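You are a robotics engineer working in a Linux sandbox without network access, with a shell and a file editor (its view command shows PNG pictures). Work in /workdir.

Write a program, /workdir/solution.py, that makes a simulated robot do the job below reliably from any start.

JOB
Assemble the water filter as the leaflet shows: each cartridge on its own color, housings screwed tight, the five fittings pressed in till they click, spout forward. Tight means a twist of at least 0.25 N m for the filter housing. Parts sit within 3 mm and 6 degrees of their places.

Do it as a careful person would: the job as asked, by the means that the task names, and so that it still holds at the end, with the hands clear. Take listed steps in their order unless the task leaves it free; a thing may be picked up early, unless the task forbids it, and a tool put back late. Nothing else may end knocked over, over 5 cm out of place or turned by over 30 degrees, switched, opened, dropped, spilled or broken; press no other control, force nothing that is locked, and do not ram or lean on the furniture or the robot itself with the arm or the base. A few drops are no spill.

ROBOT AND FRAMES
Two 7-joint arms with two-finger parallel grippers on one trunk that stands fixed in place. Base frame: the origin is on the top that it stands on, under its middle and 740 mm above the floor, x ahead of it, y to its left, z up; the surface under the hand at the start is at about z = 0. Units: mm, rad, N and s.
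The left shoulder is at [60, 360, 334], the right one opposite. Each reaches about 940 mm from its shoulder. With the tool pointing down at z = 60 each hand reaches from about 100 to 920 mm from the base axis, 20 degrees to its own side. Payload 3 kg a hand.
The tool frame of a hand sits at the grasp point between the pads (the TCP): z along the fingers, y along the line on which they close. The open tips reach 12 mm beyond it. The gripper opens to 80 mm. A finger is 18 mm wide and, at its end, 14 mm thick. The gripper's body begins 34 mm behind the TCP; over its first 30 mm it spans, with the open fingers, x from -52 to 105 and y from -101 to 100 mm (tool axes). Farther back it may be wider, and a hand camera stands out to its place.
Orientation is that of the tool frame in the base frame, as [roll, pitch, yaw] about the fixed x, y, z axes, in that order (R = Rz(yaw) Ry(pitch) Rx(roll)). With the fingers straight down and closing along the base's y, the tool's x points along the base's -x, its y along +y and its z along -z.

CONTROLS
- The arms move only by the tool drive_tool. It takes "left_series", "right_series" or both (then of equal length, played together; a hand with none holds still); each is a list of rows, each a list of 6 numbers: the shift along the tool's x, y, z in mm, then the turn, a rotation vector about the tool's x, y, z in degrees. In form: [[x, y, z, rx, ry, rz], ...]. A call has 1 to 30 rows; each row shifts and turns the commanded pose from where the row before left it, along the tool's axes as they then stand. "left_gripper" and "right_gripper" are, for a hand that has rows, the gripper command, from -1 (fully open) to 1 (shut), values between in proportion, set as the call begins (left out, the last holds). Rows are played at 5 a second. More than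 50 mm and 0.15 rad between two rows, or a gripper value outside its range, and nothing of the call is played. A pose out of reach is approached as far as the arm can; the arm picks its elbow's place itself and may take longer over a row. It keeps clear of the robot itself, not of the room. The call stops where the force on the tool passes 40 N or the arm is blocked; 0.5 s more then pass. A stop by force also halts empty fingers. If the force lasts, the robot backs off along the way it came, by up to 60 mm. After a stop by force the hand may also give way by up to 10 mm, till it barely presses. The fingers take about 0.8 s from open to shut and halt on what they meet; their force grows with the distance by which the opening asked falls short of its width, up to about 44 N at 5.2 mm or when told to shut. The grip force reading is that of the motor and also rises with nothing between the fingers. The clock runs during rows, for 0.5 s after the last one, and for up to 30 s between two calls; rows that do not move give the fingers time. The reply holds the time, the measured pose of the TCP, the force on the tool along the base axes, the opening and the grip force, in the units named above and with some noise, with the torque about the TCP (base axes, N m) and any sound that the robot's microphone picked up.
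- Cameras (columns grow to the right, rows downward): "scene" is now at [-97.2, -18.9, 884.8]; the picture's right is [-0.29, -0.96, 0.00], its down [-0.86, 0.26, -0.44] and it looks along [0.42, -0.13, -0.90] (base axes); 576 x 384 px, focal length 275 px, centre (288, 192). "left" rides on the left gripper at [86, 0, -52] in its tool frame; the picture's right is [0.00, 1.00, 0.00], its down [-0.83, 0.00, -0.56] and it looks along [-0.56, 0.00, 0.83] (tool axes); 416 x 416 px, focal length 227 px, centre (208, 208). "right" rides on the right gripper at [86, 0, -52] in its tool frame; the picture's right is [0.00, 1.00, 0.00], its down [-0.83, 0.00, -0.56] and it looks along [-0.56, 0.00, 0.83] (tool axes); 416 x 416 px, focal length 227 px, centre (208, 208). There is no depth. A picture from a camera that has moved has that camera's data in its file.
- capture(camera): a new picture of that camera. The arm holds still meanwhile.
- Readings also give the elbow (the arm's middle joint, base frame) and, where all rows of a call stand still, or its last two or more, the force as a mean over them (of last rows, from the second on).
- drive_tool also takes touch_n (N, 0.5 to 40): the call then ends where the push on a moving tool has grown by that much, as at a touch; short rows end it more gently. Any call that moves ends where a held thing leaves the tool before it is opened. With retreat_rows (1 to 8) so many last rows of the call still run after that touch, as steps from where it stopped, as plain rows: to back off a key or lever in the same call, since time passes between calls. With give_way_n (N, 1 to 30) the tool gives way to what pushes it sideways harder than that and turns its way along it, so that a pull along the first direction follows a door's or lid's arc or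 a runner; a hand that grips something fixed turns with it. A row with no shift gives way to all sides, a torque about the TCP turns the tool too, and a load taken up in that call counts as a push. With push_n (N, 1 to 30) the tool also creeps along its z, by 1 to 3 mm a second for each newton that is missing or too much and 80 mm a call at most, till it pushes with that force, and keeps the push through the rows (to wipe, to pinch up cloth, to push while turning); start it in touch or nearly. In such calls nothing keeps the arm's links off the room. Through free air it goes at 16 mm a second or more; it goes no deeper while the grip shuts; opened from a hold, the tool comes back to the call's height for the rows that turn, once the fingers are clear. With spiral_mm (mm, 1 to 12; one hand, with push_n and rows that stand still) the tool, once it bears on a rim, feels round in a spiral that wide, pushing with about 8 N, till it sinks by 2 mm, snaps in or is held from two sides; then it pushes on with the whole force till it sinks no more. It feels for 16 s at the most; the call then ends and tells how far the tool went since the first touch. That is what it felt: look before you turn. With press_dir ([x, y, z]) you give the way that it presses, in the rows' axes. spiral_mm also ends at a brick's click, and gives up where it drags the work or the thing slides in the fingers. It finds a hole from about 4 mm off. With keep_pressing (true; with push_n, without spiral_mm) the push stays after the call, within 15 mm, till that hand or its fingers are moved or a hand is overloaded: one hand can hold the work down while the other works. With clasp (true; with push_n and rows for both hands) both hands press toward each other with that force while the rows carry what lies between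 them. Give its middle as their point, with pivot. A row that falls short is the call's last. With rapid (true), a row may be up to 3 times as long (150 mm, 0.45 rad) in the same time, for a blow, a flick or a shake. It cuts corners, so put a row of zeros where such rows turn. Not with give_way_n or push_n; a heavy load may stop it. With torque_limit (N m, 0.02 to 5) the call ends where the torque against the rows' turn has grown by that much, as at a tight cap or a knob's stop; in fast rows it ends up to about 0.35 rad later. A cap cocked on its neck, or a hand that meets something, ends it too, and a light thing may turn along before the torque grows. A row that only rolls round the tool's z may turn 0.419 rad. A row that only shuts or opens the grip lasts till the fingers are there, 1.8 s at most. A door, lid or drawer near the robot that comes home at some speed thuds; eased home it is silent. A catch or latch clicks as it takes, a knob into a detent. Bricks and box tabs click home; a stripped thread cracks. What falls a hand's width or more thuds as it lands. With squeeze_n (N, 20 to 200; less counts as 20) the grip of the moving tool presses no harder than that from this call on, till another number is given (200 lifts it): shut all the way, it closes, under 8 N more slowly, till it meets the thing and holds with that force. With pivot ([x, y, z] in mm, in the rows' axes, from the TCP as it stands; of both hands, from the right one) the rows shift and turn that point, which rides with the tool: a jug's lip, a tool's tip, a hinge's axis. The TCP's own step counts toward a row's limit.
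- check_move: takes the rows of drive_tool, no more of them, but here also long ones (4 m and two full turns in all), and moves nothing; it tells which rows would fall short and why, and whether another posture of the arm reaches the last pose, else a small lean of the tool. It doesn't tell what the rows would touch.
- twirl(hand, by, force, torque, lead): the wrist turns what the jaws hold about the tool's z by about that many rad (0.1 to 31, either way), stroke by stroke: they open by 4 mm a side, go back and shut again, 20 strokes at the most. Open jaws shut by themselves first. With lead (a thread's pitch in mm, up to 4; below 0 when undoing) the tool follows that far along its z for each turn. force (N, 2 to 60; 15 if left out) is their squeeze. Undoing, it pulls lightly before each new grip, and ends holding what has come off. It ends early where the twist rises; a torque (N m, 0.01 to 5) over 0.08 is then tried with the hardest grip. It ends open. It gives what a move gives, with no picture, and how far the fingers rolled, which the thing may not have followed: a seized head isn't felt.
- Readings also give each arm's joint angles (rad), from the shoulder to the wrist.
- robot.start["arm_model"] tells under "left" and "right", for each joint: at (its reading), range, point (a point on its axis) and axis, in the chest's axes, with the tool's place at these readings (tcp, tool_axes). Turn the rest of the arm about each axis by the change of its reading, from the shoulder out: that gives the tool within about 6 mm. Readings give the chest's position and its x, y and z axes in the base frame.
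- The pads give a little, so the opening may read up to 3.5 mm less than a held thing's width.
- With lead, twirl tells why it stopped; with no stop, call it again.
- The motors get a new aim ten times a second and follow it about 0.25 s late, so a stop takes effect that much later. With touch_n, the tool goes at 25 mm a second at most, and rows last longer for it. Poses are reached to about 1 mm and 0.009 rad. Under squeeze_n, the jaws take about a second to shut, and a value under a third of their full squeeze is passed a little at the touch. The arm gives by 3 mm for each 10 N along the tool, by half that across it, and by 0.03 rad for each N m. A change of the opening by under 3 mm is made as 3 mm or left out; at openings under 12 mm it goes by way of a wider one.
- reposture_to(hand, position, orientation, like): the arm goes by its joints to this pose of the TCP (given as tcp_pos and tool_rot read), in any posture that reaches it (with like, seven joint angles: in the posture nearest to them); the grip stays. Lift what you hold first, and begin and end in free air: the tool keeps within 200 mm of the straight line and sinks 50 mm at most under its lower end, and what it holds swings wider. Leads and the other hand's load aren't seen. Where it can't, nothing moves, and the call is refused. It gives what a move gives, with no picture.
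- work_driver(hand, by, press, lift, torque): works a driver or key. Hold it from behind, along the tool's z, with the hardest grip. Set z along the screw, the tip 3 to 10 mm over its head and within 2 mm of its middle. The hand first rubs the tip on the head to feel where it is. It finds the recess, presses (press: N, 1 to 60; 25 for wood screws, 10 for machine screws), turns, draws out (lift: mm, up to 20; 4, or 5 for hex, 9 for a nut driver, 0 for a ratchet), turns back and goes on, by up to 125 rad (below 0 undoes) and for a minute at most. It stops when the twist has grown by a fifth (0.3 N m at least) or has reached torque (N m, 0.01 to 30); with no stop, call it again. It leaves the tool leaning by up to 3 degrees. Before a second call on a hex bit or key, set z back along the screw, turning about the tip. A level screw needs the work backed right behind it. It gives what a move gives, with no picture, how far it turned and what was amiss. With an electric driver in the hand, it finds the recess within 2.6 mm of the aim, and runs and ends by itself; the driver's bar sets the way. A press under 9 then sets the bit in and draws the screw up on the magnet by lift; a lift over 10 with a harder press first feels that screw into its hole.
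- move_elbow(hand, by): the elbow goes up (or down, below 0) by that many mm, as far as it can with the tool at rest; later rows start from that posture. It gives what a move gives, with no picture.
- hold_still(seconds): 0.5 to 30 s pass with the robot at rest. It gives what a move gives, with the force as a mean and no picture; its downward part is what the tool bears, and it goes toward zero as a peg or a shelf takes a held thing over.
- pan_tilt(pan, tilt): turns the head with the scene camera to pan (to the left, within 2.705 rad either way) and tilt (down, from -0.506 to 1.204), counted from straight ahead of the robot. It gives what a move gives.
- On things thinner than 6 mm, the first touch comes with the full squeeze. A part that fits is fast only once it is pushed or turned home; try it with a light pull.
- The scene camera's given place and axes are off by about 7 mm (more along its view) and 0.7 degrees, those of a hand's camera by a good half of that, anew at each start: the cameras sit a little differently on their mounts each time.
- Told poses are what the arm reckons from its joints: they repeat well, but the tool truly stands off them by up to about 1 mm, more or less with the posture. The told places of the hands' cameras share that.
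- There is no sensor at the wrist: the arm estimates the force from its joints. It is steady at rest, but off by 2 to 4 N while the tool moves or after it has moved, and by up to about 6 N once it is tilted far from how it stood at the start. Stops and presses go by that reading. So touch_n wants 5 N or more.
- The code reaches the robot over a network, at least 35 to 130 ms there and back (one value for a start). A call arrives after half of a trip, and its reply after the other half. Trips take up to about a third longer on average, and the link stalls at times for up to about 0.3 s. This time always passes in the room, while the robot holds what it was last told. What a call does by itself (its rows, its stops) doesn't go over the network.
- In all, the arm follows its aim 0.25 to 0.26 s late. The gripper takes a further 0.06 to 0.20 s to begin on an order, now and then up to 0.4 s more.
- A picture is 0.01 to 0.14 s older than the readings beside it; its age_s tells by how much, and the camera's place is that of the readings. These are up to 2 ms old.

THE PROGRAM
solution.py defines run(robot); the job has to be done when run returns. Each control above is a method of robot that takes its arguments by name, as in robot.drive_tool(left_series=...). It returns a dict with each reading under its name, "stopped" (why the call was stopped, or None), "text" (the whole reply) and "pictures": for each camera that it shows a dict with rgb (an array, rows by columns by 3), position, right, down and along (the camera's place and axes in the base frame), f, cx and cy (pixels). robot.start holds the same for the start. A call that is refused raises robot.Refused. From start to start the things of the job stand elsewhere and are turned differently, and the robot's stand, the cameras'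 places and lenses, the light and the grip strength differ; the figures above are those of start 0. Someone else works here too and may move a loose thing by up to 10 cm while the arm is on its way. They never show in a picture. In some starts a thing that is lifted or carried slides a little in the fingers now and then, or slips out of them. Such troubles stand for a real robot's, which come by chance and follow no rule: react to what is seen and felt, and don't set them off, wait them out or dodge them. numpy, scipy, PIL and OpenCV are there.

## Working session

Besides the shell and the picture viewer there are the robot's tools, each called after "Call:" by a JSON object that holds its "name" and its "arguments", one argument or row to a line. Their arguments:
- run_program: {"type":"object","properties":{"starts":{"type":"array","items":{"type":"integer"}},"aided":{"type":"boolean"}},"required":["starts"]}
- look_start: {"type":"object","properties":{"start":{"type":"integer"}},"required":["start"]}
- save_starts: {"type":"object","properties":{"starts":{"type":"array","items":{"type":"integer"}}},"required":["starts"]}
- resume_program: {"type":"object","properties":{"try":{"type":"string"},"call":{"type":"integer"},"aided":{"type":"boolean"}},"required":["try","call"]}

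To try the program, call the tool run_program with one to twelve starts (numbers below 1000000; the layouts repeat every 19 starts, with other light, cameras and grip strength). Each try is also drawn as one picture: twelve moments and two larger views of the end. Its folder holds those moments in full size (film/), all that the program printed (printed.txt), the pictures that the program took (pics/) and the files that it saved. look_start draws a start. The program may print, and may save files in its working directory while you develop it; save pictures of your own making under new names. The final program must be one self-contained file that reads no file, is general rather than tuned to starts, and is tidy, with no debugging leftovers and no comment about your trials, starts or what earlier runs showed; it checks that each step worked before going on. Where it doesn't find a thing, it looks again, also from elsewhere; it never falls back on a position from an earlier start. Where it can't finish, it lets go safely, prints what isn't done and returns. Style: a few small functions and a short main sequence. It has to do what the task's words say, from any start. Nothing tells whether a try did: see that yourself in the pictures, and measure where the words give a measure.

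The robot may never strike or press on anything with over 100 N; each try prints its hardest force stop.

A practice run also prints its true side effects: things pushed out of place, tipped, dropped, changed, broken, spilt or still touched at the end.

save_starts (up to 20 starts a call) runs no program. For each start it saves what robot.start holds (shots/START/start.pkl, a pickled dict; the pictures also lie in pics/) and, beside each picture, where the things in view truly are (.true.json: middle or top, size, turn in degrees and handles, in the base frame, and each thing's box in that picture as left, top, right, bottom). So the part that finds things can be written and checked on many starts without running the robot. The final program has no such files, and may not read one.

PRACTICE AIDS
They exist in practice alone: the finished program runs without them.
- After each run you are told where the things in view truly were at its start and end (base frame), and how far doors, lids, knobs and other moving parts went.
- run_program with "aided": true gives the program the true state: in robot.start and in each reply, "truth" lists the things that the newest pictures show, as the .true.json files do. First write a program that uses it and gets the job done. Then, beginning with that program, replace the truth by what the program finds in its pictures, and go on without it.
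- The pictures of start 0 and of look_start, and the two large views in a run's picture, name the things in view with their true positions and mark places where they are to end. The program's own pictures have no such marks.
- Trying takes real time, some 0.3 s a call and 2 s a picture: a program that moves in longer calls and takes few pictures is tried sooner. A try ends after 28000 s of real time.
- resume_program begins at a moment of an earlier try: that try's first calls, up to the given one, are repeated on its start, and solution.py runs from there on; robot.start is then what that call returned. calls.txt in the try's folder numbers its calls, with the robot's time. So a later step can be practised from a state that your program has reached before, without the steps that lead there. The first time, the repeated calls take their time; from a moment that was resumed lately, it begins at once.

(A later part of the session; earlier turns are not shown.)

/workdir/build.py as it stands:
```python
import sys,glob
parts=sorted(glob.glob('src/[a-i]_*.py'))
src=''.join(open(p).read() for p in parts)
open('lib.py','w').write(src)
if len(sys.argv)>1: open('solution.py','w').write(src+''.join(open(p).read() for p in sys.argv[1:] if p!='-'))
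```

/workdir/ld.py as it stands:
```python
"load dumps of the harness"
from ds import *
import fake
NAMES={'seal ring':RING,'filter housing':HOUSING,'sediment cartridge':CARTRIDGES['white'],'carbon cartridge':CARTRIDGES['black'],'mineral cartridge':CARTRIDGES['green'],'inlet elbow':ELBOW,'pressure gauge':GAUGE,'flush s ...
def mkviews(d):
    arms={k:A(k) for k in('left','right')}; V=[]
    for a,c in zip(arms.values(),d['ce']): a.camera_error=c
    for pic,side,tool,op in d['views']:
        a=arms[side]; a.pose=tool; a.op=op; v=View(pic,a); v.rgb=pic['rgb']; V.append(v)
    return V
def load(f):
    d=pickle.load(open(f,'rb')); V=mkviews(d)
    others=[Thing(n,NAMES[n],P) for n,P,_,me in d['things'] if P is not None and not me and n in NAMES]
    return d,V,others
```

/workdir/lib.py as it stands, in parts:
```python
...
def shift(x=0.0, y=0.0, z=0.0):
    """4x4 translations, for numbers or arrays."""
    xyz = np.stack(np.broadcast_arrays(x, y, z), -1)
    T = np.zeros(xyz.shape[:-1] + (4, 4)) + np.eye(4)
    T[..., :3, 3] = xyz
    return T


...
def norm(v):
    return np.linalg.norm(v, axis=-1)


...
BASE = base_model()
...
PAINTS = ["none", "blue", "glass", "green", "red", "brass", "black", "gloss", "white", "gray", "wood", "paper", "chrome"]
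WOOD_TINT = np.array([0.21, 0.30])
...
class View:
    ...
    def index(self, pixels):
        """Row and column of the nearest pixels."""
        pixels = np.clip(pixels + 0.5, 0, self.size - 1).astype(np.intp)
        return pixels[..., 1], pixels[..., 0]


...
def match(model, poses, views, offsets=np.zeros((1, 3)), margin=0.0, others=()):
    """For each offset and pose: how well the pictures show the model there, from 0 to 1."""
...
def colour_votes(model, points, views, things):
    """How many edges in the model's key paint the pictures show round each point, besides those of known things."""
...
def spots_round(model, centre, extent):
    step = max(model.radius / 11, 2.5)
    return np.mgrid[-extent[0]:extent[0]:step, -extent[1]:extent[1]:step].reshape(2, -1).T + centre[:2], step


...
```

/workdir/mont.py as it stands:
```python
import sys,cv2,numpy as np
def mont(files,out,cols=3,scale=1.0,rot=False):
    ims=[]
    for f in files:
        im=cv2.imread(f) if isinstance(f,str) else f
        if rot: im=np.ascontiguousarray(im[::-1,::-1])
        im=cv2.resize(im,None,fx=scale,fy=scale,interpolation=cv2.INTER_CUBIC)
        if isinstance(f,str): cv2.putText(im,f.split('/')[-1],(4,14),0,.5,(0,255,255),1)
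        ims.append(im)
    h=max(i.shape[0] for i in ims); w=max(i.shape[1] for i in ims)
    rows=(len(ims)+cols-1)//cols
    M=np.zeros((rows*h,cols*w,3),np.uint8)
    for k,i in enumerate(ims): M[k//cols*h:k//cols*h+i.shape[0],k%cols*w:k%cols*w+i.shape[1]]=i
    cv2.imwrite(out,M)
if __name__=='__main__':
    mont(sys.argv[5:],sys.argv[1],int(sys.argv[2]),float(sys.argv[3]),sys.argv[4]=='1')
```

```bash
cd /workdir && grep -v survey runs/017_start30/out.txt | sed -n '/MOVE filter spout/,$p' | cut -c1-200 | head -70; echo; grep -v survey runs/017_start34/out.txt | tail -32 | cut -c1-200
```

```text
#956 t1997 MOVE filter spout: left tilt -45 w61/10 cost 1.6,0.1,2.6 rise 56,56 -> filter base [ 254. -157.   41.] lean 0
 #963 refit filter spout 0.20>0.26 by [-0.4 -3.3  0. ] 0.0deg; at [ 299. -425.   73.] lean 2 hd -0 err [ 0.  -2.9 -1.3] tilt 2 yaw -1
 #976 held filter spout 0.27>0.30 by [0.  0.2 0.4] 1.2deg; at [ 231. -156.  156.] lean 2 hd -1 err [-0.2 -2.2 -1.5] tilt 0 yaw -1
 #976 held filter spout 0.27>0.29 by [ 0.   0.9 -0. ] 2.2deg; at [ 231. -156.  156.] lean 0 hd -3 err [-0.1 -1.5 -1.9] tilt 0 yaw -1
 #976 refit filter base 0.05>0.07 by [-2.4 -0.1  0. ] 0.6deg; at [298. -50.  32.] lean 0 hd -0 err [-2.4  0.4 -0.5] tilt 0 yaw -1
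  #976 SETBACK the filter base is not where it was
 #983 held filter spout 0.23>0.31 by [-0.1 -2.4  2.3] 0.9deg; at [ 300. -423.  130.] lean 2 hd -3 err [-0.3 -4.1  0.1] tilt 1 yaw -1
 #983 held filter spout 0.23>0.27 by [0.1 1.2 0. ] 3.0deg; at [ 300. -419.  128.] lean 2 hd -6 err [-0.1 -0.4 -2.2] tilt 1 yaw -1
 #983 refit peg board 0.11>0.10 by [-1.6  0.1  0. ] 0.7deg; at [ 358. -338.   13.] lean 0 hd 0 err [-1.7 -1.5 -0.2] tilt 0 yaw 0
  #986 t2046 drive l [ 294.3 -413.2  109.7] F [ 4.  2. -0.] op 60.3 stopped in row 8: touch
  #986 lowered 14.5 [-0.3 -0.4]
  #987 t2064 drive8 l [ 300.2 -415.8  106.2] F [6. 0. 6.] op 60.3 the left went: [5.7, -2.0, -3.7]
  #987 SETBACK it did not go in
  #989 t2066 drive l [ 298.8 -414.7   75.8] F [5. 1. 0.] op 0.0 stopped in row 1: the held thing left the tool
  #989 SETBACK it slipped out of the fingers
filter spout: it slipped out of the fingers
 #1019 see filter spout 0.43 at [ 400. -536.   10.] lean 95 hd 155 err [ 2.5 -0.2 -0.4] tilt 96 yaw -37 
#1019 t2114 MOVE filter spout: right tilt -75 w61/10 cost 1.9,0.1,6.6 rise 44,56 -> filter base [ 254. -157.   41.] lean 0
 #1022 refit filter spout 0.32>0.43 by [-0.1 -1.6  0. ] 0.0deg; at [ 400. -538.   10.] lean 95 hd 155 err [ 2.4 -1.8 -0.4] tilt 96 yaw -37
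 #1038 held filter spout 0.21>0.38 by [-0.1 -3.9  1.7] 3.5deg; at [ 230. -161.  159.] lean 4 hd -1 err [-0.1 -3.6  1.9] tilt 2 yaw 4
 #1038 held filter spout 0.38>0.36 by [-0.  -0.6  0. ] 1.5deg; at [ 230. -161.  159.] lean 4 hd 1 err [-0.1 -4.2  1.9] tilt 2 yaw 4
 #1038 refit filter base 0.04>0.06 by [ 0.9 -0.7  0. ] 1.0deg; at [301. -50.  32.] lean 0 hd -2 err [ 1.  -0.1 -0.5] tilt 0 yaw -1
  #1038 SETBACK the filter base is not where it was
 #1050 held filter spout 0.17>0.23 by [ 0.4  1.1 -3.4] 5.3deg; at [ 399. -537.   54.] lean 93 hd 155 err [-0.6 -1.9  0.3] tilt 95 yaw -53
 #1050 held filter spout 0.17>0.16 by [-0.  -0.1  0.4] 1.0deg; at [ 399. -538.   58.] lean 99 hd 154 err [-1.  -3.   4.1] tilt 95 yaw -53
  #1053 t2197 drive r [ 393.9 -558.    19.3] F [-1. -1.  1.] op 59.6 stopped in row 5: touch
  #1053 lowered 11.9 [0.4 0.1]
filter spout: the filter base is not where it was
 #1084 see filter spout 0.41 at [ 403. -533.   13.] lean 98 hd 157 err [ 2.  -0.3 -0.5] tilt 98 yaw -35 
#1084 t2246 MOVE filter spout: right tilt -60 w61/10 cost 1.7,0.0,0.0 rise 44,56 -> peg board [ 325. -262.   14.] lean 0
 #1087 refit filter spout 0.27>0.39 by [-0.5 -2.2  0. ] 0.0deg; at [ 403. -535.   13.] lean 98 hd 157 err [ 1.5 -2.4 -0.5] tilt 98 yaw -35
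 #1099 held filter spout 0.29>0.38 by [ 0.6 -0.   0.7] 2.6deg; at [ 325. -286.  132.] lean 2 hd 89 err [0.4 0.3 2.7] tilt 1 yaw 92
 #1099 held filter spout 0.29>0.29 by [ 2.   0.1 -0. ] 4.8deg; at [ 327. -286.  131.] lean 0 hd 94 err [1.8 0.4 2. ] tilt 1 yaw 92
 #1099 refit peg board 0.06>0.16 by [3.1 0.1 0. ] 0.0deg; at [ 363. -338.   13.] lean 0 hd -0 err [ 3.1 -1.4 -0.2] tilt 0 yaw 0
  #1102 t2276 drive r [ 338.1 -288.9  112.2] F [ 0. -1.  3.] op 59.6 stopped in row 6: touch
  #1102 lowered 16.0 [0.2 0.2]
  #1103 t2290 drive8 r [ 344.  -287.5  104.7] F [ 2. -3.  2.] op 4.2 the right went: [5.6, 1.6, -7.3] stopped in row 8: the held thing left the tool
  #1103 SETBACK it slipped out of the fingers
filter spout: it slipped out of the fingers
 #1133 see filter spout 0.51 at [ 242. -237.   23.] lean 90 hd -51 err [-0.7  0.2 -0.9] tilt 90 yaw 39 
filter spout: no way of gripping it was found
 #1162 see filter spout 0.51 at [ 243. -237.   23.] lean 90 hd -50 err [-0.3  0.1 -1. ] tilt 90 yaw 39 
filter spout: no way of gripping it was found
 #1191 see filter spout 0.51 at [ 242. -237.   24.] lean 90 hd -50 err [-0.6 -0.1 -0.4] tilt 90 yaw 39 
filter spout: no way of gripping it was found
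  #1207 SETBACK a step of the leaflet could not be finished
Stopped: a step of the leaflet could not be finished
Not done: filter spout
END t2486 real 2970 cpu 467

  #1050 t2078 drive r [ 338.4 -347.1  112.8] F [-1.  1. -1.] op 59.9 stopped in row 5: touch
  #1050 lowered 17.0 [-0.3  0.3]
  #1051 t2096 drive8 r [ 336.5 -344.6   95. ] F [-2.  3.  7.] op 59.8 the right went: [-2.6, 2.6, -5.8]
 #1065 see filter spout 0.63 at [ 327. -351.   72.] lean 3 hd 123 err [-1.4  0.  -1.7] tilt 3 yaw 123 
#1065 t2119 MOVE filter spout: left tilt 0 w9/10 cost 0.0,0.0,0.0 rise 56,56 -> filter base [ 259. -210.   41.] lean 0
 #1068 refit filter spout 0.47>0.48 by [ 1.  -0.9  0. ] 0.0deg; at [ 328. -352.   72.] lean 3 hd 123 err [-0.4 -0.9 -1.7] tilt 3 yaw 123
 #1078 held filter spout 0.27>0.33 by [1.  0.  4.7] 0.6deg; at [ 238. -209.  162.] lean 1 hd 0 err [-0.5  0.6  2.6] tilt 1 yaw 1
 #1078 held filter spout 0.27>0.29 by [ 0.1 -2.6  0. ] 6.4deg; at [ 237. -212.  157.] lean 0 hd 6 err [-1.4 -2.1 -2.1] tilt 1 yaw 1
 #1078 refit filter base 0.24>0.29 by [-1.1  0.4  0. ] 0.0deg; at [ 303. -102.   32.] lean 0 hd -0 err [-1.2 -0.7 -0.5] tilt 0 yaw 0
  #1081 lowered 2.6 [ 0.6 -0.4]
  #1082 t2149 drive22 l [ 257.6 -209.7  134.1] F [-5.  8. 23.] op 9.5 heard: snap
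  #1084 SETBACK the hand could not be lifted
filter spout: the hand could not be lifted
 #1114 refit filter base 0.19>0.23 by [-0.7  1.   0. ] 0.0deg; at [ 303. -101.   32.] lean 0 hd -0 err [-0.9  0.8 -0.5] tilt 0 yaw 0
 #1114 see filter spout 0.66 at [ 236. -208.  101.] lean 1 hd -6 err [ 0.2 -0.6 -0.7] tilt 0 yaw -6 
#1114 t2203 REFASTEN filter spout fast True
 #1118 refit filter spout 0.47>0.49 by [-0.5  0.1  0. ] 0.0deg; at [ 236. -208.  101.] lean 1 hd -6 err [-0.3 -0.5 -0.7] tilt 0 yaw -6
 #1134 refit filter base 0.19>0.24 by [-1.1  1.1  0. ] 0.1deg; at [ 303. -101.   32.] lean 0 hd -0 err [-1.3  0.9 -0.5] tilt 0 yaw 0
 #1134 see filter spout 0.67 at [ 235. -207.  101.] lean 0 hd -6 err [-1.   0.2 -0.8] tilt 0 yaw -6 
#1134 t2234 REFASTEN filter spout fast True
 #1137 refit filter spout 0.35>0.33 by [0.1 0.1 0. ] 0.0deg; at [ 235. -207.  101.] lean 0 hd -6 err [-0.9  0.3 -0.8] tilt 0 yaw -6
  #1140 t2246 drive l [ 232.5 -207.1  127.8] F [-1.  1.  3.] op 70.6 stopped in row 6: touch
  #1142 t2248 drive l [ 233.1 -207.9  127.9] F [-0. -2.  2.] op 60.5 stopped in row 2: the torque grew by the amount asked
 #1153 refit filter base 0.22>0.24 by [-0.8  0.3  0. ] 0.0deg; at [ 303. -102.   32.] lean 0 hd -0 err [-1.   0.1 -0.5] tilt 0 yaw 0
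 #1153 see filter spout 0.62 at [ 235. -207.  101.] lean 0 hd -6 err [-0.7 -0.3 -1.1] tilt 0 yaw -6 
#1153 t2264 REFASTEN filter spout fast True
 #1159 refit filter spout 0.38>0.37 by [-0.8 -0.6  0. ] 0.0deg; at [ 234. -208.  101.] lean 0 hd -6 err [-1.5 -1.  -1.1] tilt 0 yaw -6
  #1164 t2286 drive l [ 233.1 -209.2  128. ] F [-2. -4.  2.] op 60.5 stopped in row 2: the torque grew by the amount asked
 #1175 refit filter base 0.19>0.22 by [-0.9  0.5  0. ] 0.2deg; at [ 303. -102.   32.] lean 0 hd -0 err [-1.1  0.3 -0.5] tilt 0 yaw 0
 #1175 see filter spout 0.63 at [ 235. -208.  101.] lean 1 hd -3 err [-1.  -1.3 -1.4] tilt 0 yaw -6 
The water filter is assembled.
END t2311 real 2740 cpu 377
```

```bash
cd /workdir && grep -B6 -A4 "limit at 40" runs/017_start20/out.txt runs/017_start27/out.txt | cut -d/ -f3- | cut -c9-200; cd runs/017_start36;  python3 ../../mont.py ../../v/m.png 3 0.6 0 v*.jpg
```

```text
 #48 survey flush stopper 0.69 [ 333. -324.   10.] lean 82 
 #48 survey filter spout 0.55 [ 294. -239.   73.] lean 2 
 #55 see seal ring 0.86 at [250. 405.  20.] lean 0 err [-1.2  0.4 -0.5] tilt 0 
#55 t114 MOVE seal ring: right tilt -15 w5/7 cost 0.9,0.6,1.9 rise 56,56 -> filter base [334. 237.  57.] lean 0
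 #59 refit seal ring 0.80>0.83 by [ 0.3 -0.5  0. ] 0.0deg; at [250. 405.  20.] lean 0 err [-1.  -0.  -0.5] tilt 0
  #62 t130 drive r [274.7 393.7  32.5] F [-0. -1.  1.] op 12.5 stopped in row 8: touch
  #63 t131 drive r [274.5 394.4  33.6] F [-2. -1.  1.] op 3.8 stopped in row 1: the force on the tool passed its limit at 40 N (the readings are from after the stop)
 #69 held seal ring 0.40>0.63 by [-2.5 -1.4  1.1] 0.6deg; at [331. 235. 116.] lean 1 err [-2.7 -1.2  0.9] tilt 1
 #69 refit filter base 0.11>0.24 by [-1.4 -0.3  0. ] 0.2deg; at [303. 150.  32.] lean 0 hd -0 err [-2.1  0.4 -0.5] tilt 0 yaw 0
  #72 t144 drive r [346.7 213.4  69.8] F [-1. -0.  0.] op 3.8 stopped in row 10: touch
  #72 lowered 4.5 [-0.   0.4]

 #134 see seal ring 0.86 at [245. 494.  20.] lean 0 err [ 0.6  0.1 -0.5] tilt 0 
#134 t244 MOVE seal ring: left tilt 0 w5/7 cost 0.0,1.3,2.6 rise 56,56 -> filter base [334.  65.  57.] lean 0
 #141 refit seal ring 0.76>0.82 by [0.9 0.  0. ] 0.0deg; at [246. 494.  20.] lean 0 err [ 1.5  0.1 -0.5] tilt 0
  #144 t265 drive l [266.3 510.7  30.2] F [ 1. -1.  1.] op 12.2 stopped in row 8: touch
 #156 held seal ring 0.42>0.52 by [ 1.2  1.2 -0.7] 1.6deg; at [335.  66. 115.] lean 2 err [ 0.1  1.9 -0.8] tilt 0
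 #156 refit filter base 0.39>0.41 by [ 0.5 -0.3  0. ] 0.1deg; at [305. 150.  32.] lean 0 hd -0 err [-0.3  0.4 -0.5] tilt 0 yaw 0
  #159 t288 drive l [354.2  45.2  67.2] F [ 3. -0.  2.] op 4.8 stopped in row 9: the force on the tool passed its limit at 40 N (the readings are from after the stop)
  #159 lowered 5.3 [ 0.2 -0.5]
 #167 refit filter base 0.32>0.34 by [ 0.5 -0.1  0. ] 0.0deg; at [305. 151.  32.] lean 0 hd -0 err [-0.3  0.6 -0.5] tilt 0 yaw 0
 #167 see seal ring 0.54 at [335.  65.  42.] lean 0 err [ 0.7 -0.1 -0.5] tilt 0 
 #172 see sediment cartridge 0.56 at [475. 475.  49.] lean 0 err [ 0.4  0.3 -0. ] tilt 0 

 #94 see seal ring 0.79 at [203. 536.  21.] lean 1 err [-0.5 -0.3 -0.2] tilt 0 
#94 t177 MOVE seal ring: left tilt -15 w5/7 cost 0.9,1.2,2.6 rise 56,56 -> filter base [335. 150.  57.] lean 0
 #97 refit seal ring 0.78>0.83 by [-0.2 -0.5  0. ] 0.0deg; at [202. 535.  21.] lean 1 err [-0.7 -0.8 -0.2] tilt 0
  #100 t189 drive l [216.7 558.4  31.5] F [-1.  1.  2.] op 12.4 stopped in row 8: touch
 #114 held seal ring 0.24>0.48 by [-1.2  0.7 -0.1] 1.3deg; at [335. 150. 116.] lean 1 err [-1.  -0.2 -0.1] tilt 2
 #114 refit filter base 0.24>0.32 by [-0.5  0.   0. ] 0.1deg; at [304. 150.  32.] lean 0 hd 0 err [-0.6 -0.1 -0.5] tilt 0 yaw 0
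  #117 t214 drive l [345.9 174.4  69.2] F [0. 1. 5.] op 3.4 stopped in row 8: the force on the tool passed its limit at 40 N (the readings are from after the stop)
  #117 lowered 5.3 [-0.7  0.4]
 #126 refit filter base 0.38>0.41 by [-0.4  0.3  0. ] 0.2deg; at [304. 150.  32.] lean 0 hd 0 err [-0.5  0.2 -0.5] tilt 0 yaw 0
 #126 see seal ring 0.60 at [335. 151.  41.] lean 0 err [-0.7  0.6 -0.6] tilt 0 
 #135 see seal ring 0.87 at [214. 447.  20.] lean 0 err [ 2.   1.  -0.5] tilt 0 
```

View /workdir/v/m.png

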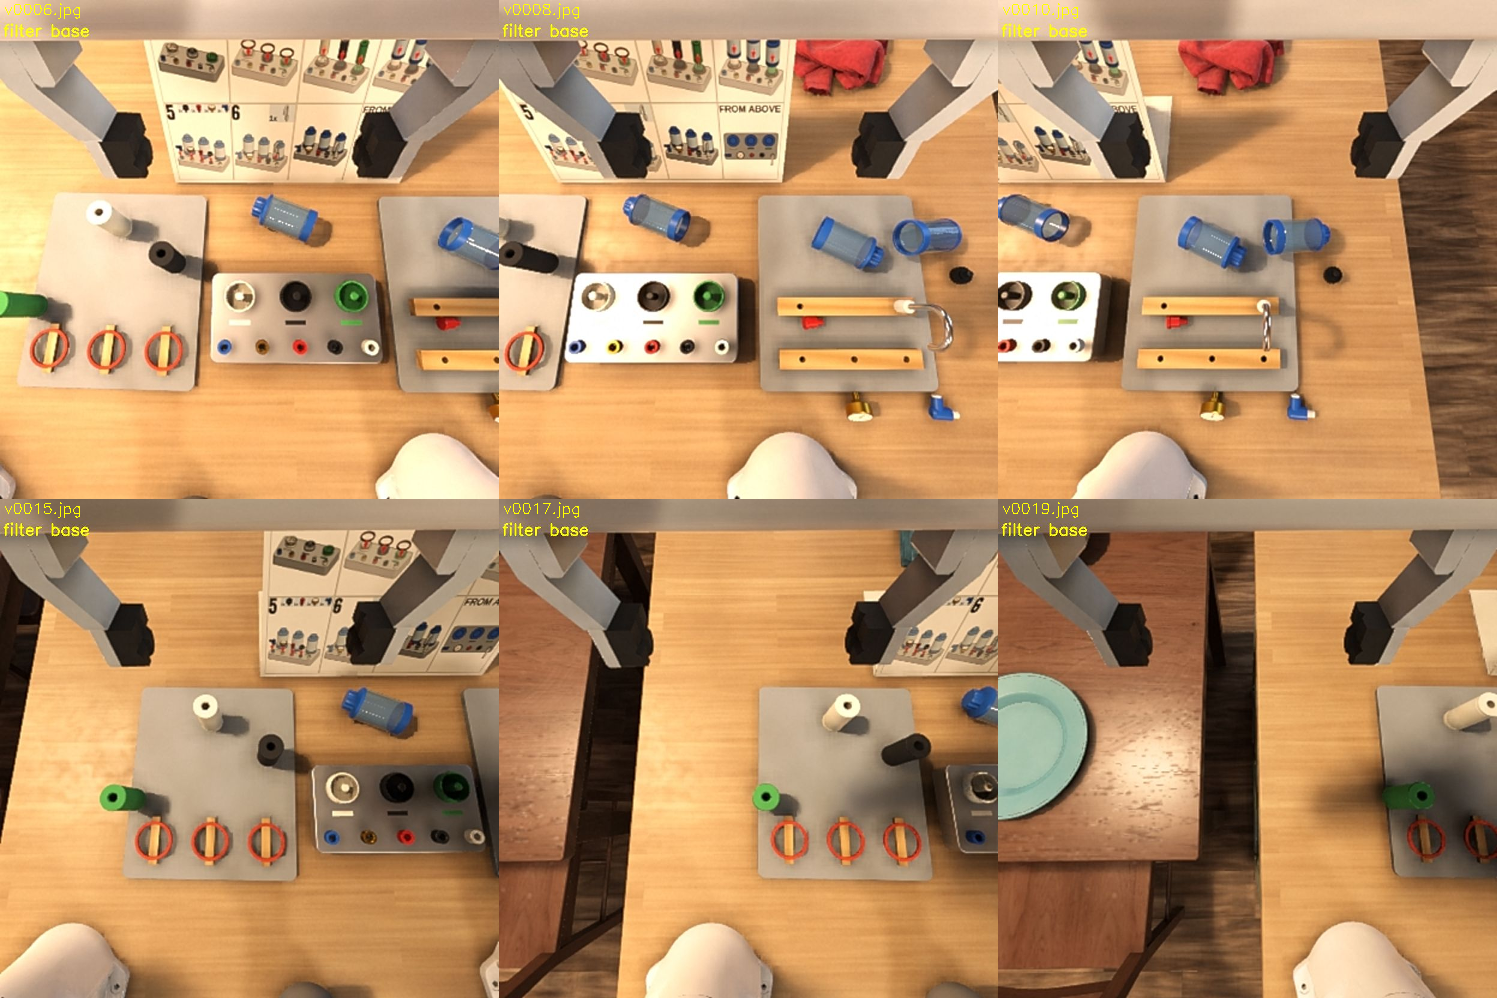

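```bash
cd /workdir/runs && python3 ../mont.py ../v/m.png 3 0.62 0 017_start30/v0963.jpg 017_start30/v0976.jpg 017_start30/v0983.jpg 017_start30/v1038.jpg 017_start30/v1099.jpg 017_start34/v1078.jpg; for s in 20 23 27 34; do grep -v survey 017_start$s/out.txt | grep -A8 "MOVE filter spout" | grep -v "refit filter base\|refit peg" | cut -c1-170; done | head -70
```

```text
#500 t1072 MOVE filter spout: left tilt 0 w9/10 cost 0.0,0.0,0.0 rise 56,56 -> peg board [239. -79.  14.] lean 0
 #503 refit filter spout 0.47>0.47 by [-1. -0.  0.] 0.0deg; at [ 295. -240.   74.] lean 2 hd 0 err [ 0.6 -0.1 -0.5] tilt 2 yaw 0
 #512 held filter spout 0.36>0.37 by [ 0.8 -0.5  0.7] 0.1deg; at [219. -67. 132.] lean 0 hd -30 err [ 0.9 -0.3 -0.2] tilt 0 yaw -30
 #512 held filter spout 0.36>0.36 by [ 0.5  0.8 -0. ] 2.2deg; at [219. -66. 131.] lean 0 hd -32 err [ 0.6  1.  -0.8] tilt 0 yaw -30
  #515 t1094 drive l [241.4 -79.8 119.7] F [1. 0. 0.] op 9.6 stopped in row 6: touch
  #515 lowered 14.2 [ 0.2 -0.2]
  #516 t1099 drive8 l [240.  -79.9 107.5] F [0. 1. 1.] op 9.6 the left went: [-1.6, 0.4, -12.0] stopped in row 8: sank/held
 #526 see inlet elbow 0.65 at [ 221. -292.   19.] lean 90 hd -16 err [-0.4 -0.8 -0. ] tilt 90 yaw 256 
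--
#673 t1383 MOVE filter spout: left tilt 0 w9/10 cost 0.0,0.0,0.0 rise 56,56 -> peg board [ 239. -238.   14.] lean 0
 #677 refit filter spout 0.43>0.47 by [ 1.  -1.1  0. ] 0.0deg; at [218. -66.  73.] lean 2 hd -30 err [ 0.7  0.7 -0.6] tilt 3 yaw -28
 #685 held filter spout 0.37>0.41 by [-1.9  1.1 -1.2] 3.2deg; at [ 216. -225.  130.] lean 3 hd -30 err [-1.   1.8 -1.9] tilt 1 yaw -29
 #685 held filter spout 0.37>0.37 by [ 0.4  0.7 -0. ] 1.9deg; at [ 218. -226.  131.] lean 0 hd -32 err [ 1.3  1.4 -0.6] tilt 1 yaw -29
  #688 t1408 drive l [ 241.1 -238.7  118.3] F [-1.  1.  2.] op 9.6 stopped in row 8: touch
  #688 lowered 13.7 [ 0.1 -0.3]
  #689 t1414 drive8 l [ 238.5 -240.2  106.6] F [-1.  0.  0.] op 9.6 the left went: [-2.6, -1.5, -11.8] stopped in row 8: sank/held
 #701 see pressure gauge 0.56 at [177. -41.  17.] lean 0 err [ 0.3  0.4 -0.7] tilt 0 
--
#897 t1772 MOVE filter spout: left tilt -15 w9/10 cost 0.1,0.0,0.5 rise 56,56 -> filter base [255.  42.  41.] lean 0
 #903 refit filter spout 0.52>0.53 by [-0.9  0.3  0. ] 0.0deg; at [ 216. -227.   74.] lean 3 hd -26 err [ 0.3  0.1 -0.5] tilt 3 yaw -26
 #912 held filter spout 0.35>0.40 by [-0.2  0.   1. ] 1.7deg; at [232.  43. 160.] lean 2 hd -1 err [-0.3  0.8 -0.4] tilt 0 yaw -1
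 #912 held filter spout 0.35>0.34 by [ 0.   0.5 -0. ] 1.2deg; at [232.  43. 159.] lean 0 hd -2 err [-0.1  1.3 -1.4] tilt 0 yaw -1
  #915 t1803 drive l [257.   41.2 134.9] F [-2. -0.  1.] op 9.6 stopped in row 14: touch
  #915 lowered 3.2 [-0.2 -0.3]
  #916 t1805 drive22 l [256.9  41.  133.6] F [-6.  6. 19.] op 9.6 heard: snap
#1288 t2612 MOVE filter spout: left tilt 0 w9/10 cost 0.0,0.0,0.0 rise 56,56 -> filter base [260. -60.  41.] lean 0
 #1292 refit filter spout 0.43>0.46 by [-0.9  0.1  0. ] 0.0deg; at [ 293. -341.   74.] lean 2 hd -0 err [-0.6  0.  -0.4] tilt 2 yaw 0
 #1302 held filter spout 0.44>0.47 by [ 0.5 -0.   1.2] 0.2deg; at [236. -59. 157.] lean 0 hd -0 err [-0.6  0.4  0.2] tilt 0 yaw 0
 #1302 held filter spout 0.44>0.44 by [-0. -0. -0.] 0.1deg; at [236. -59. 156.] lean 0 hd -0 err [-1.   0.4 -1. ] tilt 0 yaw 0
  #1305 t2643 drive l [260.5 -59.5 136.7] F [-0.  2.  1.] op 9.7 stopped in row 14: touch
  #1305 lowered 3.9 [-0.1 -0.7]
  #1306 t2645 drive22 l [260.5 -59.8 135.4] F [-4.  6. 23.] op 9.7 heard: snap
  #1308 SETBACK the hand could not be lifted
#883 t1775 MOVE filter spout: left tilt -15 w9/10 cost 0.1,0.0,0.5 rise 56,56 -> filter base [259.  41.  41.] lean 0
 #888 refit filter spout 0.44>0.49 by [-1.4  0.6  0. ] 0.0deg; at [ 295. -236.   73.] lean 3 hd -1 err [-1.5  0.4 -0.9] tilt 2 yaw 0
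 #898 held filter spout 0.39>0.39 by [ 0.8 -0.   1.1] 0.5deg; at [237.  42. 158.] lean 1 hd -1 err [-0.4  0.9  0.1] tilt 0 yaw -1
 #898 held filter spout 0.39>0.39 by [-0.  -0.1 -0. ] 0.2deg; at [236.  42. 157.] lean 0 hd -1 err [-1.1  0.9 -1. ] tilt 0 yaw -1
  #901 t1804 drive l [258.6  41.7 135.8] F [0. 0. 2.] op 9.7 stopped in row 14: touch
  #901 lowered 3.6 [-0.4  0.1]
  #902 t1806 drive22 l [258.5  41.6 134.3] F [-4.  6. 22.] op 9.7 heard: snap
#815 t1679 MOVE filter spout: right tilt -60 w61/10 cost 1.7,0.0,0.0 rise 56,44 -> None [ 554. -623.   10.] lean 90
 #820 refit filter spout 0.15>0.34 by [ 2.7 -2.9  0. ] 0.0deg; at [ 298. -493.   73.] lean 2 hd 2 err [ 3.6 -3.2 -0.7] tilt 2 yaw 0
  #824 SETBACK the fingers did not close on it
flush stopper: the fingers did not close on it
 #857 see tap knob 0.43 at [ 304. -275.   26.] lean 0 err [-1.6  0.2 -0.4] tilt 0 
#857 t1756 MOVE tap knob: left tilt -20 w29/10 cost 0.2,0.0,0.0 rise 44,44 -> filter base [ 260. -158.   41.] lean 0
 #861 refit tap knob 0.38>0.48 by [ 0.6 -1.9  0. ] 0.0deg; at [ 305. -277.   26.] lean 0 err [-1.  -1.7 -0.4] tilt 0
 #876 held tap knob 0.18>0.40 by [ 9.4 -2.6 -3.1] 4.7deg; at [ 269. -160.   96.] lean 5 err [ 7.2 -2.8 -3.9] tilt 0
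--
#912 t1851 MOVE filter spout: right tilt 60 w61/10 cost 1.7,0.1,0.0 rise 56,44 -> None [ 519. -576.   10.] lean 90
 #916 refit filter spout 0.21>0.40 by [ 0.  -2.1  0. ] 0.0deg; at [ 287. -490.   74.] lean 2 hd -4 err [ 1.3 -3.1 -0.3] tilt 2 yaw -4
 #928 held filter spout 0.19>0.32 by [ 0.8 -0.  -0.2] 2.2deg; at [ 580. -552.   54.] lean 88 hd -90 err [-0.1 -0.3  2.9] tilt 91 yaw 59
 #928 held filter spout 0.32>0.33 by [ 0.   0.  -0.1] 0.1deg; at [ 580. -552.   54.] lean 88 hd -90 err [-0.1 -0.3  2.8] tilt 91 yaw 59
  #931 t1881 drive r [ 604.8 -550.2   21.8] F [0. 0. 1.] op 59.6 stopped in row 7: touch
  #931 lowered 8.1 [ 0.3 -0.5]
 #945 see flush stopper 0.65 at [ 259. -434.   20.] lean 82 err [ 0.9 -1.5  0.5] tilt 82 
#945 t1902 MOVE flush stopper: right tilt 90 w32/5 cost 4.0,2.0,0.6 rise 44,44 -> None [390. 182.  17.] lean 82
 #952 refit flush stopper 0.49>0.74 by [-0.9  1.4  0. ] 0.0deg; at [ 258. -433.   20.] lean 82 err [ 0.  -0.   0.5] tilt 82
--
#1030 t2045 MOVE filter spout: right tilt -45 w61/10 cost 1.6,0.1,0.2 rise 44,56 -> peg board [ 314. -331.   14.] lean 0
 #1035 refit filter spout 0.35>0.49 by [ 0.9 -1.1  0. ] 0.0deg; at [ 582. -554.    8.] lean 93 hd -90 err [ 2.1 -1.9 -0.1] tilt 93 yaw 101
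 #1047 held filter spout 0.17>0.25 by [-3.8 -2.1  0.6] 0.1deg; at [ 321. -353.  132.] lean 0 hd 119 err [-3.5 -0.9  2.8] tilt 1 yaw 120
 #1047 held filter spout 0.17>0.20 by [ 1.1  0.7 -0. ] 3.2deg; at [ 326. -350.  131.] lean 0 hd 122 err [1.4 1.9 2.2] tilt 1 yaw 120
  #1050 t2078 drive r [ 338.4 -347.1  112.8] F [-1.  1. -1.] op 59.9 stopped in row 5: touch
  #1050 lowered 17.0 [-0.3  0.3]
  #1051 t2096 drive8 r [ 336.5 -344.6   95. ] F [-2.  3.  7.] op 59.8 the right went: [-2.6, 2.6, -5.8]
 #1065 see filter spout 0.63 at [ 327. -351.   72.] lean 3 hd 123 err [-1.4  0.  -1.7] tilt 3 yaw 123 
#1065 t2119 MOVE filter spout: left tilt 0 w9/10 cost 0.0,0.0,0.0 rise 56,56 -> filter base [ 259. -210.   41.] lean 0
 #1068 refit filter spout 0.47>0.48 by [ 1.  -0.9  0. ] 0.0deg; at [ 328. -352.   72.] lean 3 hd 123 err [-0.4 -0.9 -1.7] tilt 3 yaw 123
 #1078 held filter spout 0.27>0.33 by [1.  0.  4.7] 0.6deg; at [ 238. -209.  162.] lean 1 hd 0 err [-0.5  0.6  2.6] tilt 1 yaw 1
```

View /workdir/v/m.png

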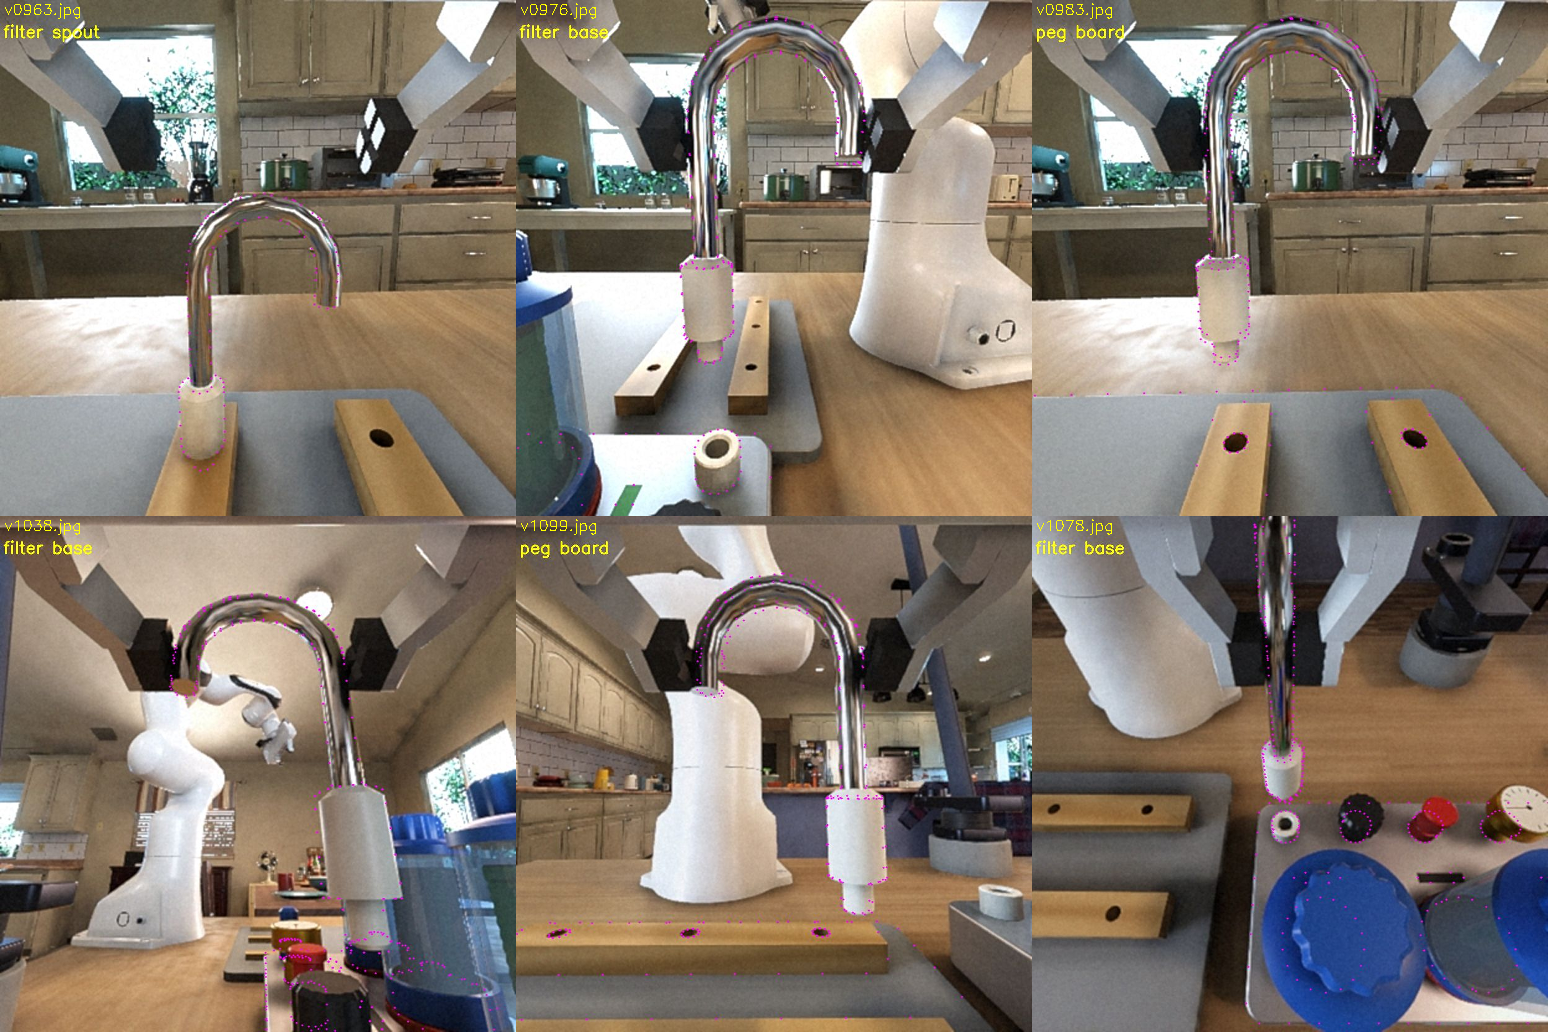

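```bash
cd /workdir && python3 build.py && cat > t.py <<'EOF'
from ld import *
d,V,others=load('runs/017_start36/b0019.pkl')
ims=[]
for v in V[:3]+V[3:4]:
    ims.append(np.uint8(np.clip(v.image*130,0,255))[::-1,::-1,::-1].copy())
for p in ('green','gray','white'):
    for v in V[:4]: ims.append(np.uint8(np.float32(v.maps[PAINTS.index(p)])*255)[::-1,::-1,None].repeat(3,2))
import mont; mont.mont(ims,'v/m.png',4,0.8)
spots=spots_round(BASE,np.array([390,0]),(330,640))[0]; pts=np.c_[spots,np.full(len(spots),38.)]
votes=colour_votes(BASE,pts,V,others); i=np.argsort(-votes)[:3]; print(pts[i],votes[i])
print(match(BASE,shift(305,-150)[None],V))
EOF
OMP_NUM_THREADS=1 python3 t.py
```

```text
[[ 304.46 -300.47   38.  ]
 [ 318.05 -300.47   38.  ]
 [ 331.63 -300.47   38.  ]] [0.2 0.2 0.2]
[[0.05]]
```

View /workdir/v/m.png

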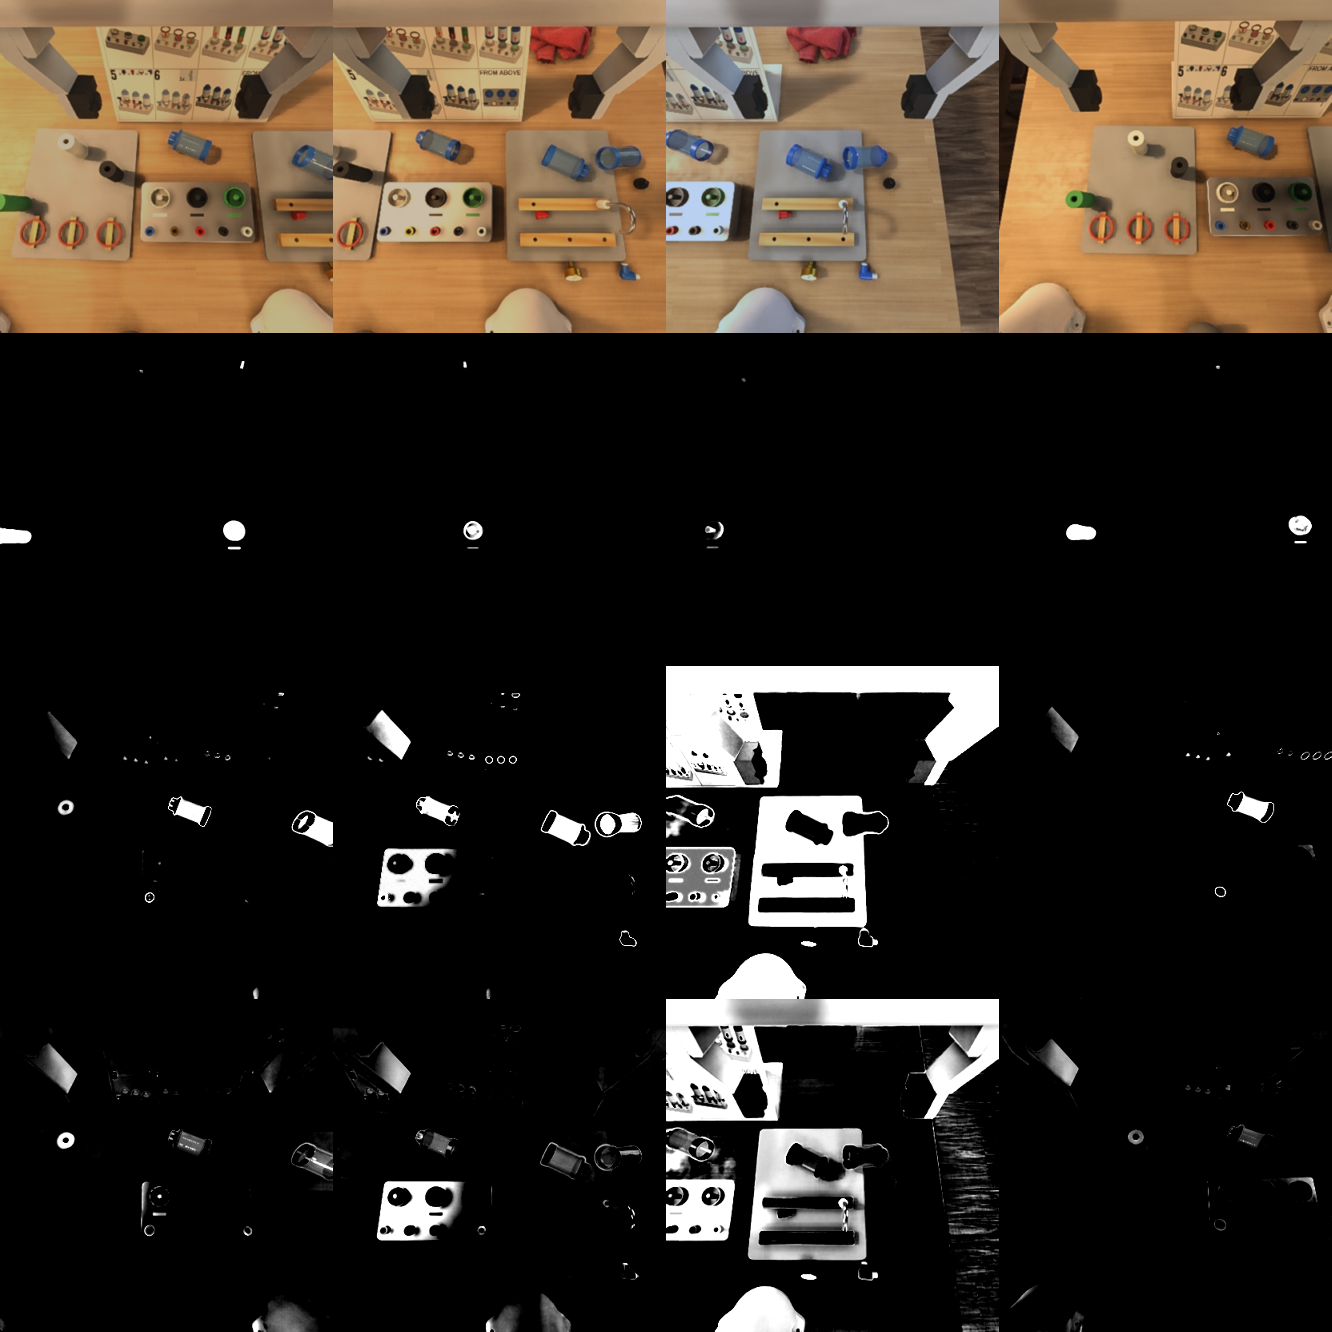

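```bash
cd /workdir && ls runs | tr '\n' ' '; ls shots | tr '\n' ' '; ls runs/017_start36/pics | head -5; cat > t.py <<'EOF'
from lib import *
import glob
np.set_printoptions(precision=2,suppress=True,linewidth=200)
def cast_of(rgb,cast):
    level=np.log(rgb+8); tint=level[...,:2]-level[...,1:]; cast=cast.copy()
    for _ in range(3):
        off = tint - cast - WOOD_TINT * ((tint - cast).sum(-1, keepdims=True) > 0.25)
        table = (norm(off) < 0.15) & (level[..., 1] > 4)
        cast += np.median(off[table], 0) if table.any() else 0
    return cast
for run in sorted(glob.glob('runs/01[0127]_*')):
    for side in ('left','right'):
        fs=sorted(glob.glob(run+f'/pics/*{side}.png')); fs=fs[::max(1,len(fs)//10)]
        R=[]
        for f in fs:
            rgb=np.float32(cv2.imread(f)[::2,::2,::-1]); level=np.log(rgb+8); tint=level[...,:2]-level[...,1:]
            h=np.median(tint[-14:].reshape(-1,2),0); R.append(np.r_[h,cast_of(rgb,np.zeros(2)),cast_of(rgb,h)])
        if not R: continue
        R=np.array(R); print(run[5:],side[0],'hand',np.median(R[:,:2],0),'sd',R[:,:2].std(0),'old',np.median(R[:,2:4],0),R[:,2:4].std(0),'from hand',np.median(R[:,4:],0),R[:,4:].std(0))
EOF
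OMP_NUM_THREADS=1 python3 t.py
```

```text
002_start10 003_start9 004_start10 005_start11 006_start8 007_start0 008_start0 008_start1 008_start2 009_start10 009_start11 009_start12 009_start13 009_start14 009_start3 009_start4 009_start5 009_start6 009_start7 009_start8 009_start9 010_start15 010_start16 010_start17 010_start18 011_start13 011_start8 012_start1 012_start11 012_start13 012_start17 012_start4 012_start8 013_start1 014_start2 014_start5 015_start17 016_start17 017_start19 017_start20 017_start23 017_start26 017_start27 017_start30 017_start34 017_start36 018_start26 019_start19 020_start19 0 1 10 11 12 13 14 15 16 17 18 2 3 4 5 6 7 8 9 000_left.json
000_left.png
000_right.json
000_right.png
000_scene.json
010_start15 l hand [0.17 0.18] sd [0.07 0.08] old [0.1  0.08] [0.06 0.08] from hand [0.11 0.09] [0.09 0.13]
010_start15 r hand [0.08 0.09] sd [0.04 0.06] old [0.05 0.03] [0.03 0.03] from hand [0.06 0.04] [0.05 0.07]
010_start16 l hand [0.12 0.14] sd [0.09 0.11] old [0.04 0.06] [0.02 0.02] from hand [0.08 0.12] [0.09 0.14]
010_start16 r hand [0.08 0.12] sd [0.08 0.07] old [0.   0.01] [0.02 0.03] from hand [0.01 0.04] [0.08 0.12]
010_start17 l hand [0.09 0.04] sd [0.03 0.04] old [0.07 0.06] [0.02 0.02] from hand [0.07 0.06] [0.02 0.02]
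010_start17 r hand [0.08 0.13] sd [0.07 0.11] old [0.02 0.06] [0.01 0.02] from hand [0.03 0.07] [0.09 0.14]
010_start18 l hand [0.12 0.1 ] sd [0.07 0.08] old [ 0.02 -0.  ] [0.01 0.01] from hand [0.02 0.  ] [0.1  0.15]
010_start18 r hand [0.09 0.03] sd [0.07 0.09] old [ 0.02 -0.03] [0.03 0.03] from hand [ 0.03 -0.03] [0.09 0.13]
011_start13 l hand [0.05 0.07] sd [0.04 0.06] old [-0.01  0.02] [0.01 0.01] from hand [-0.01  0.02] [0.01 0.01]
011_start13 r hand [0.15 0.15] sd [0.06 0.09] old [0.06 0.06] [0.01 0.01] from hand [0.06 0.07] [0.09 0.13]
011_start8 l hand [0.18 0.16] sd [0.03 0.05] old [0.09 0.09] [0.01 0.02] from hand [0.1 0.1] [0.04 0.07]
011_start8 r hand [0.16 0.13] sd [0.06 0.07] old [0.09 0.09] [0.05 0.06] from hand [0.11 0.11] [0.03 0.04]
012_start1 l hand [0.1  0.14] sd [0.04 0.07] old [0.06 0.08] [0.02 0.03] from hand [0.06 0.08] [0.02 0.03]
012_start1 r hand [0.02 0.06] sd [0.03 0.04] old [-0.03  0.02] [0.02 0.02] from hand [-0.03  0.02] [0.02 0.02]
012_start11 l hand [0.07 0.02] sd [0.07 0.06] old [0.07 0.01] [0.02 0.02] from hand [0.06 0.01] [0.02 0.02]
012_start11 r hand [0.12 0.1 ] sd [0.06 0.09] old [0.05 0.01] [0.03 0.03] from hand [0.07 0.03] [0.07 0.1 ]
012_start13 l hand [0.04 0.05] sd [0.07 0.08] old [-0.02  0.01] [0.01 0.02] from hand [-0.02  0.01] [0.06 0.1 ]
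012_start13 r hand [0.15 0.14] sd [0.05 0.08] old [0.05 0.06] [0.01 0.01] from hand [0.06 0.06] [0.06 0.08]
012_start17 l hand [0.11 0.09] sd [0.04 0.04] old [0.08 0.07] [0.01 0.02] from hand [0.09 0.07] [0.02 0.02]
012_start17 r hand [0.08 0.12] sd [0.06 0.02] old [0.02 0.07] [0.01 0.02] from hand [0.02 0.07] [0.01 0.02]
012_start4 l hand [0.12 0.09] sd [0.02 0.03] old [0.06 0.03] [0.01 0.  ] from hand [0.06 0.03] [0.01 0.  ]
012_start4 r hand [0.06 0.02] sd [0.02 0.02] old [ 0.03 -0.03] [0.02 0.03] from hand [0.04 0.  ] [0.01 0.03]
012_start8 l hand [0.15 0.15] sd [0.03 0.06] old [0.1  0.11] [0.01 0.01] from hand [0.11 0.11] [0.01 0.01]
012_start8 r hand [0.12 0.08] sd [0.05 0.07] old [0.09 0.08] [0.04 0.06] from hand [0.1  0.09] [0.02 0.03]
017_start19 l hand [0.12 0.12] sd [0.05 0.04] old [0.06 0.06] [0.02 0.02] from hand [0.06 0.06] [0.08 0.06]
017_start19 r hand [0.09 0.08] sd [0.03 0.06] old [0.03 0.03] [0.02 0.03] from hand [0.03 0.03] [0.04 0.06]
017_start20 l hand [-0.04  0.01] sd [0.04 0.05] old [-0.08 -0.03] [0.02 0.02] from hand [-0.08 -0.03] [0.02 0.02]
017_start20 r hand [0.03 0.05] sd [0.03 0.05] old [-0.02 -0.01] [0.03 0.03] from hand [-0.02 -0.01] [0.04 0.04]
017_start23 l hand [0.07 0.03] sd [0.06 0.07] old [ 0.03 -0.03] [0.02 0.02] from hand [ 0.03 -0.03] [0.07 0.09]
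017_start23 r hand [0.11 0.02] sd [0.03 0.03] old [ 0.04 -0.06] [0.02 0.02] from hand [ 0.05 -0.03] [0.06 0.08]
017_start26 l hand [0.06 0.04] sd [0.01 0.01] old [0.06 0.06] [0. 0.] from hand [0.06 0.06] [0. 0.]
017_start26 r hand [0.11 0.13] sd [0.06 0.07] old [0.01 0.02] [0.02 0.03] from hand [0.02 0.04] [0.09 0.12]
017_start27 l hand [0.12 0.09] sd [0.05 0.08] old [0.08 0.06] [0.02 0.04] from hand [0.08 0.06] [0.02 0.04]
017_start27 r hand [0.08 0.09] sd [0.04 0.07] old [0.02 0.  ] [0.02 0.02] from hand [0.03 0.02] [0.07 0.09]
017_start30 l hand [0.09 0.15] sd [0.07 0.08] old [0.06 0.1 ] [0.02 0.03] from hand [0.06 0.1 ] [0.07 0.1 ]
017_start30 r hand [0.1  0.09] sd [0.03 0.06] old [0.02 0.01] [0.03 0.03] from hand [0.05 0.04] [0.06 0.1 ]
017_start34 l hand [0.09 0.09] sd [0.07 0.06] old [0.07 0.03] [0.03 0.04] from hand [0.08 0.04] [0.08 0.07]
017_start34 r hand [0.13 0.12] sd [0.06 0.09] old [0.09 0.05] [0.03 0.04] from hand [0.11 0.07] [0.06 0.09]
017_start36 l hand [0.16 0.18] sd [0.02 0.02] old [-0.07 -0.12] [0.01 0.03] from hand [0.13 0.19] [0.02 0.02]
017_start36 r hand [0.15 0.15] sd [0.01 0.01] old [ 0.02 -0.01] [0.09 0.13] from hand [0.12 0.16] [0.   0.01]
```

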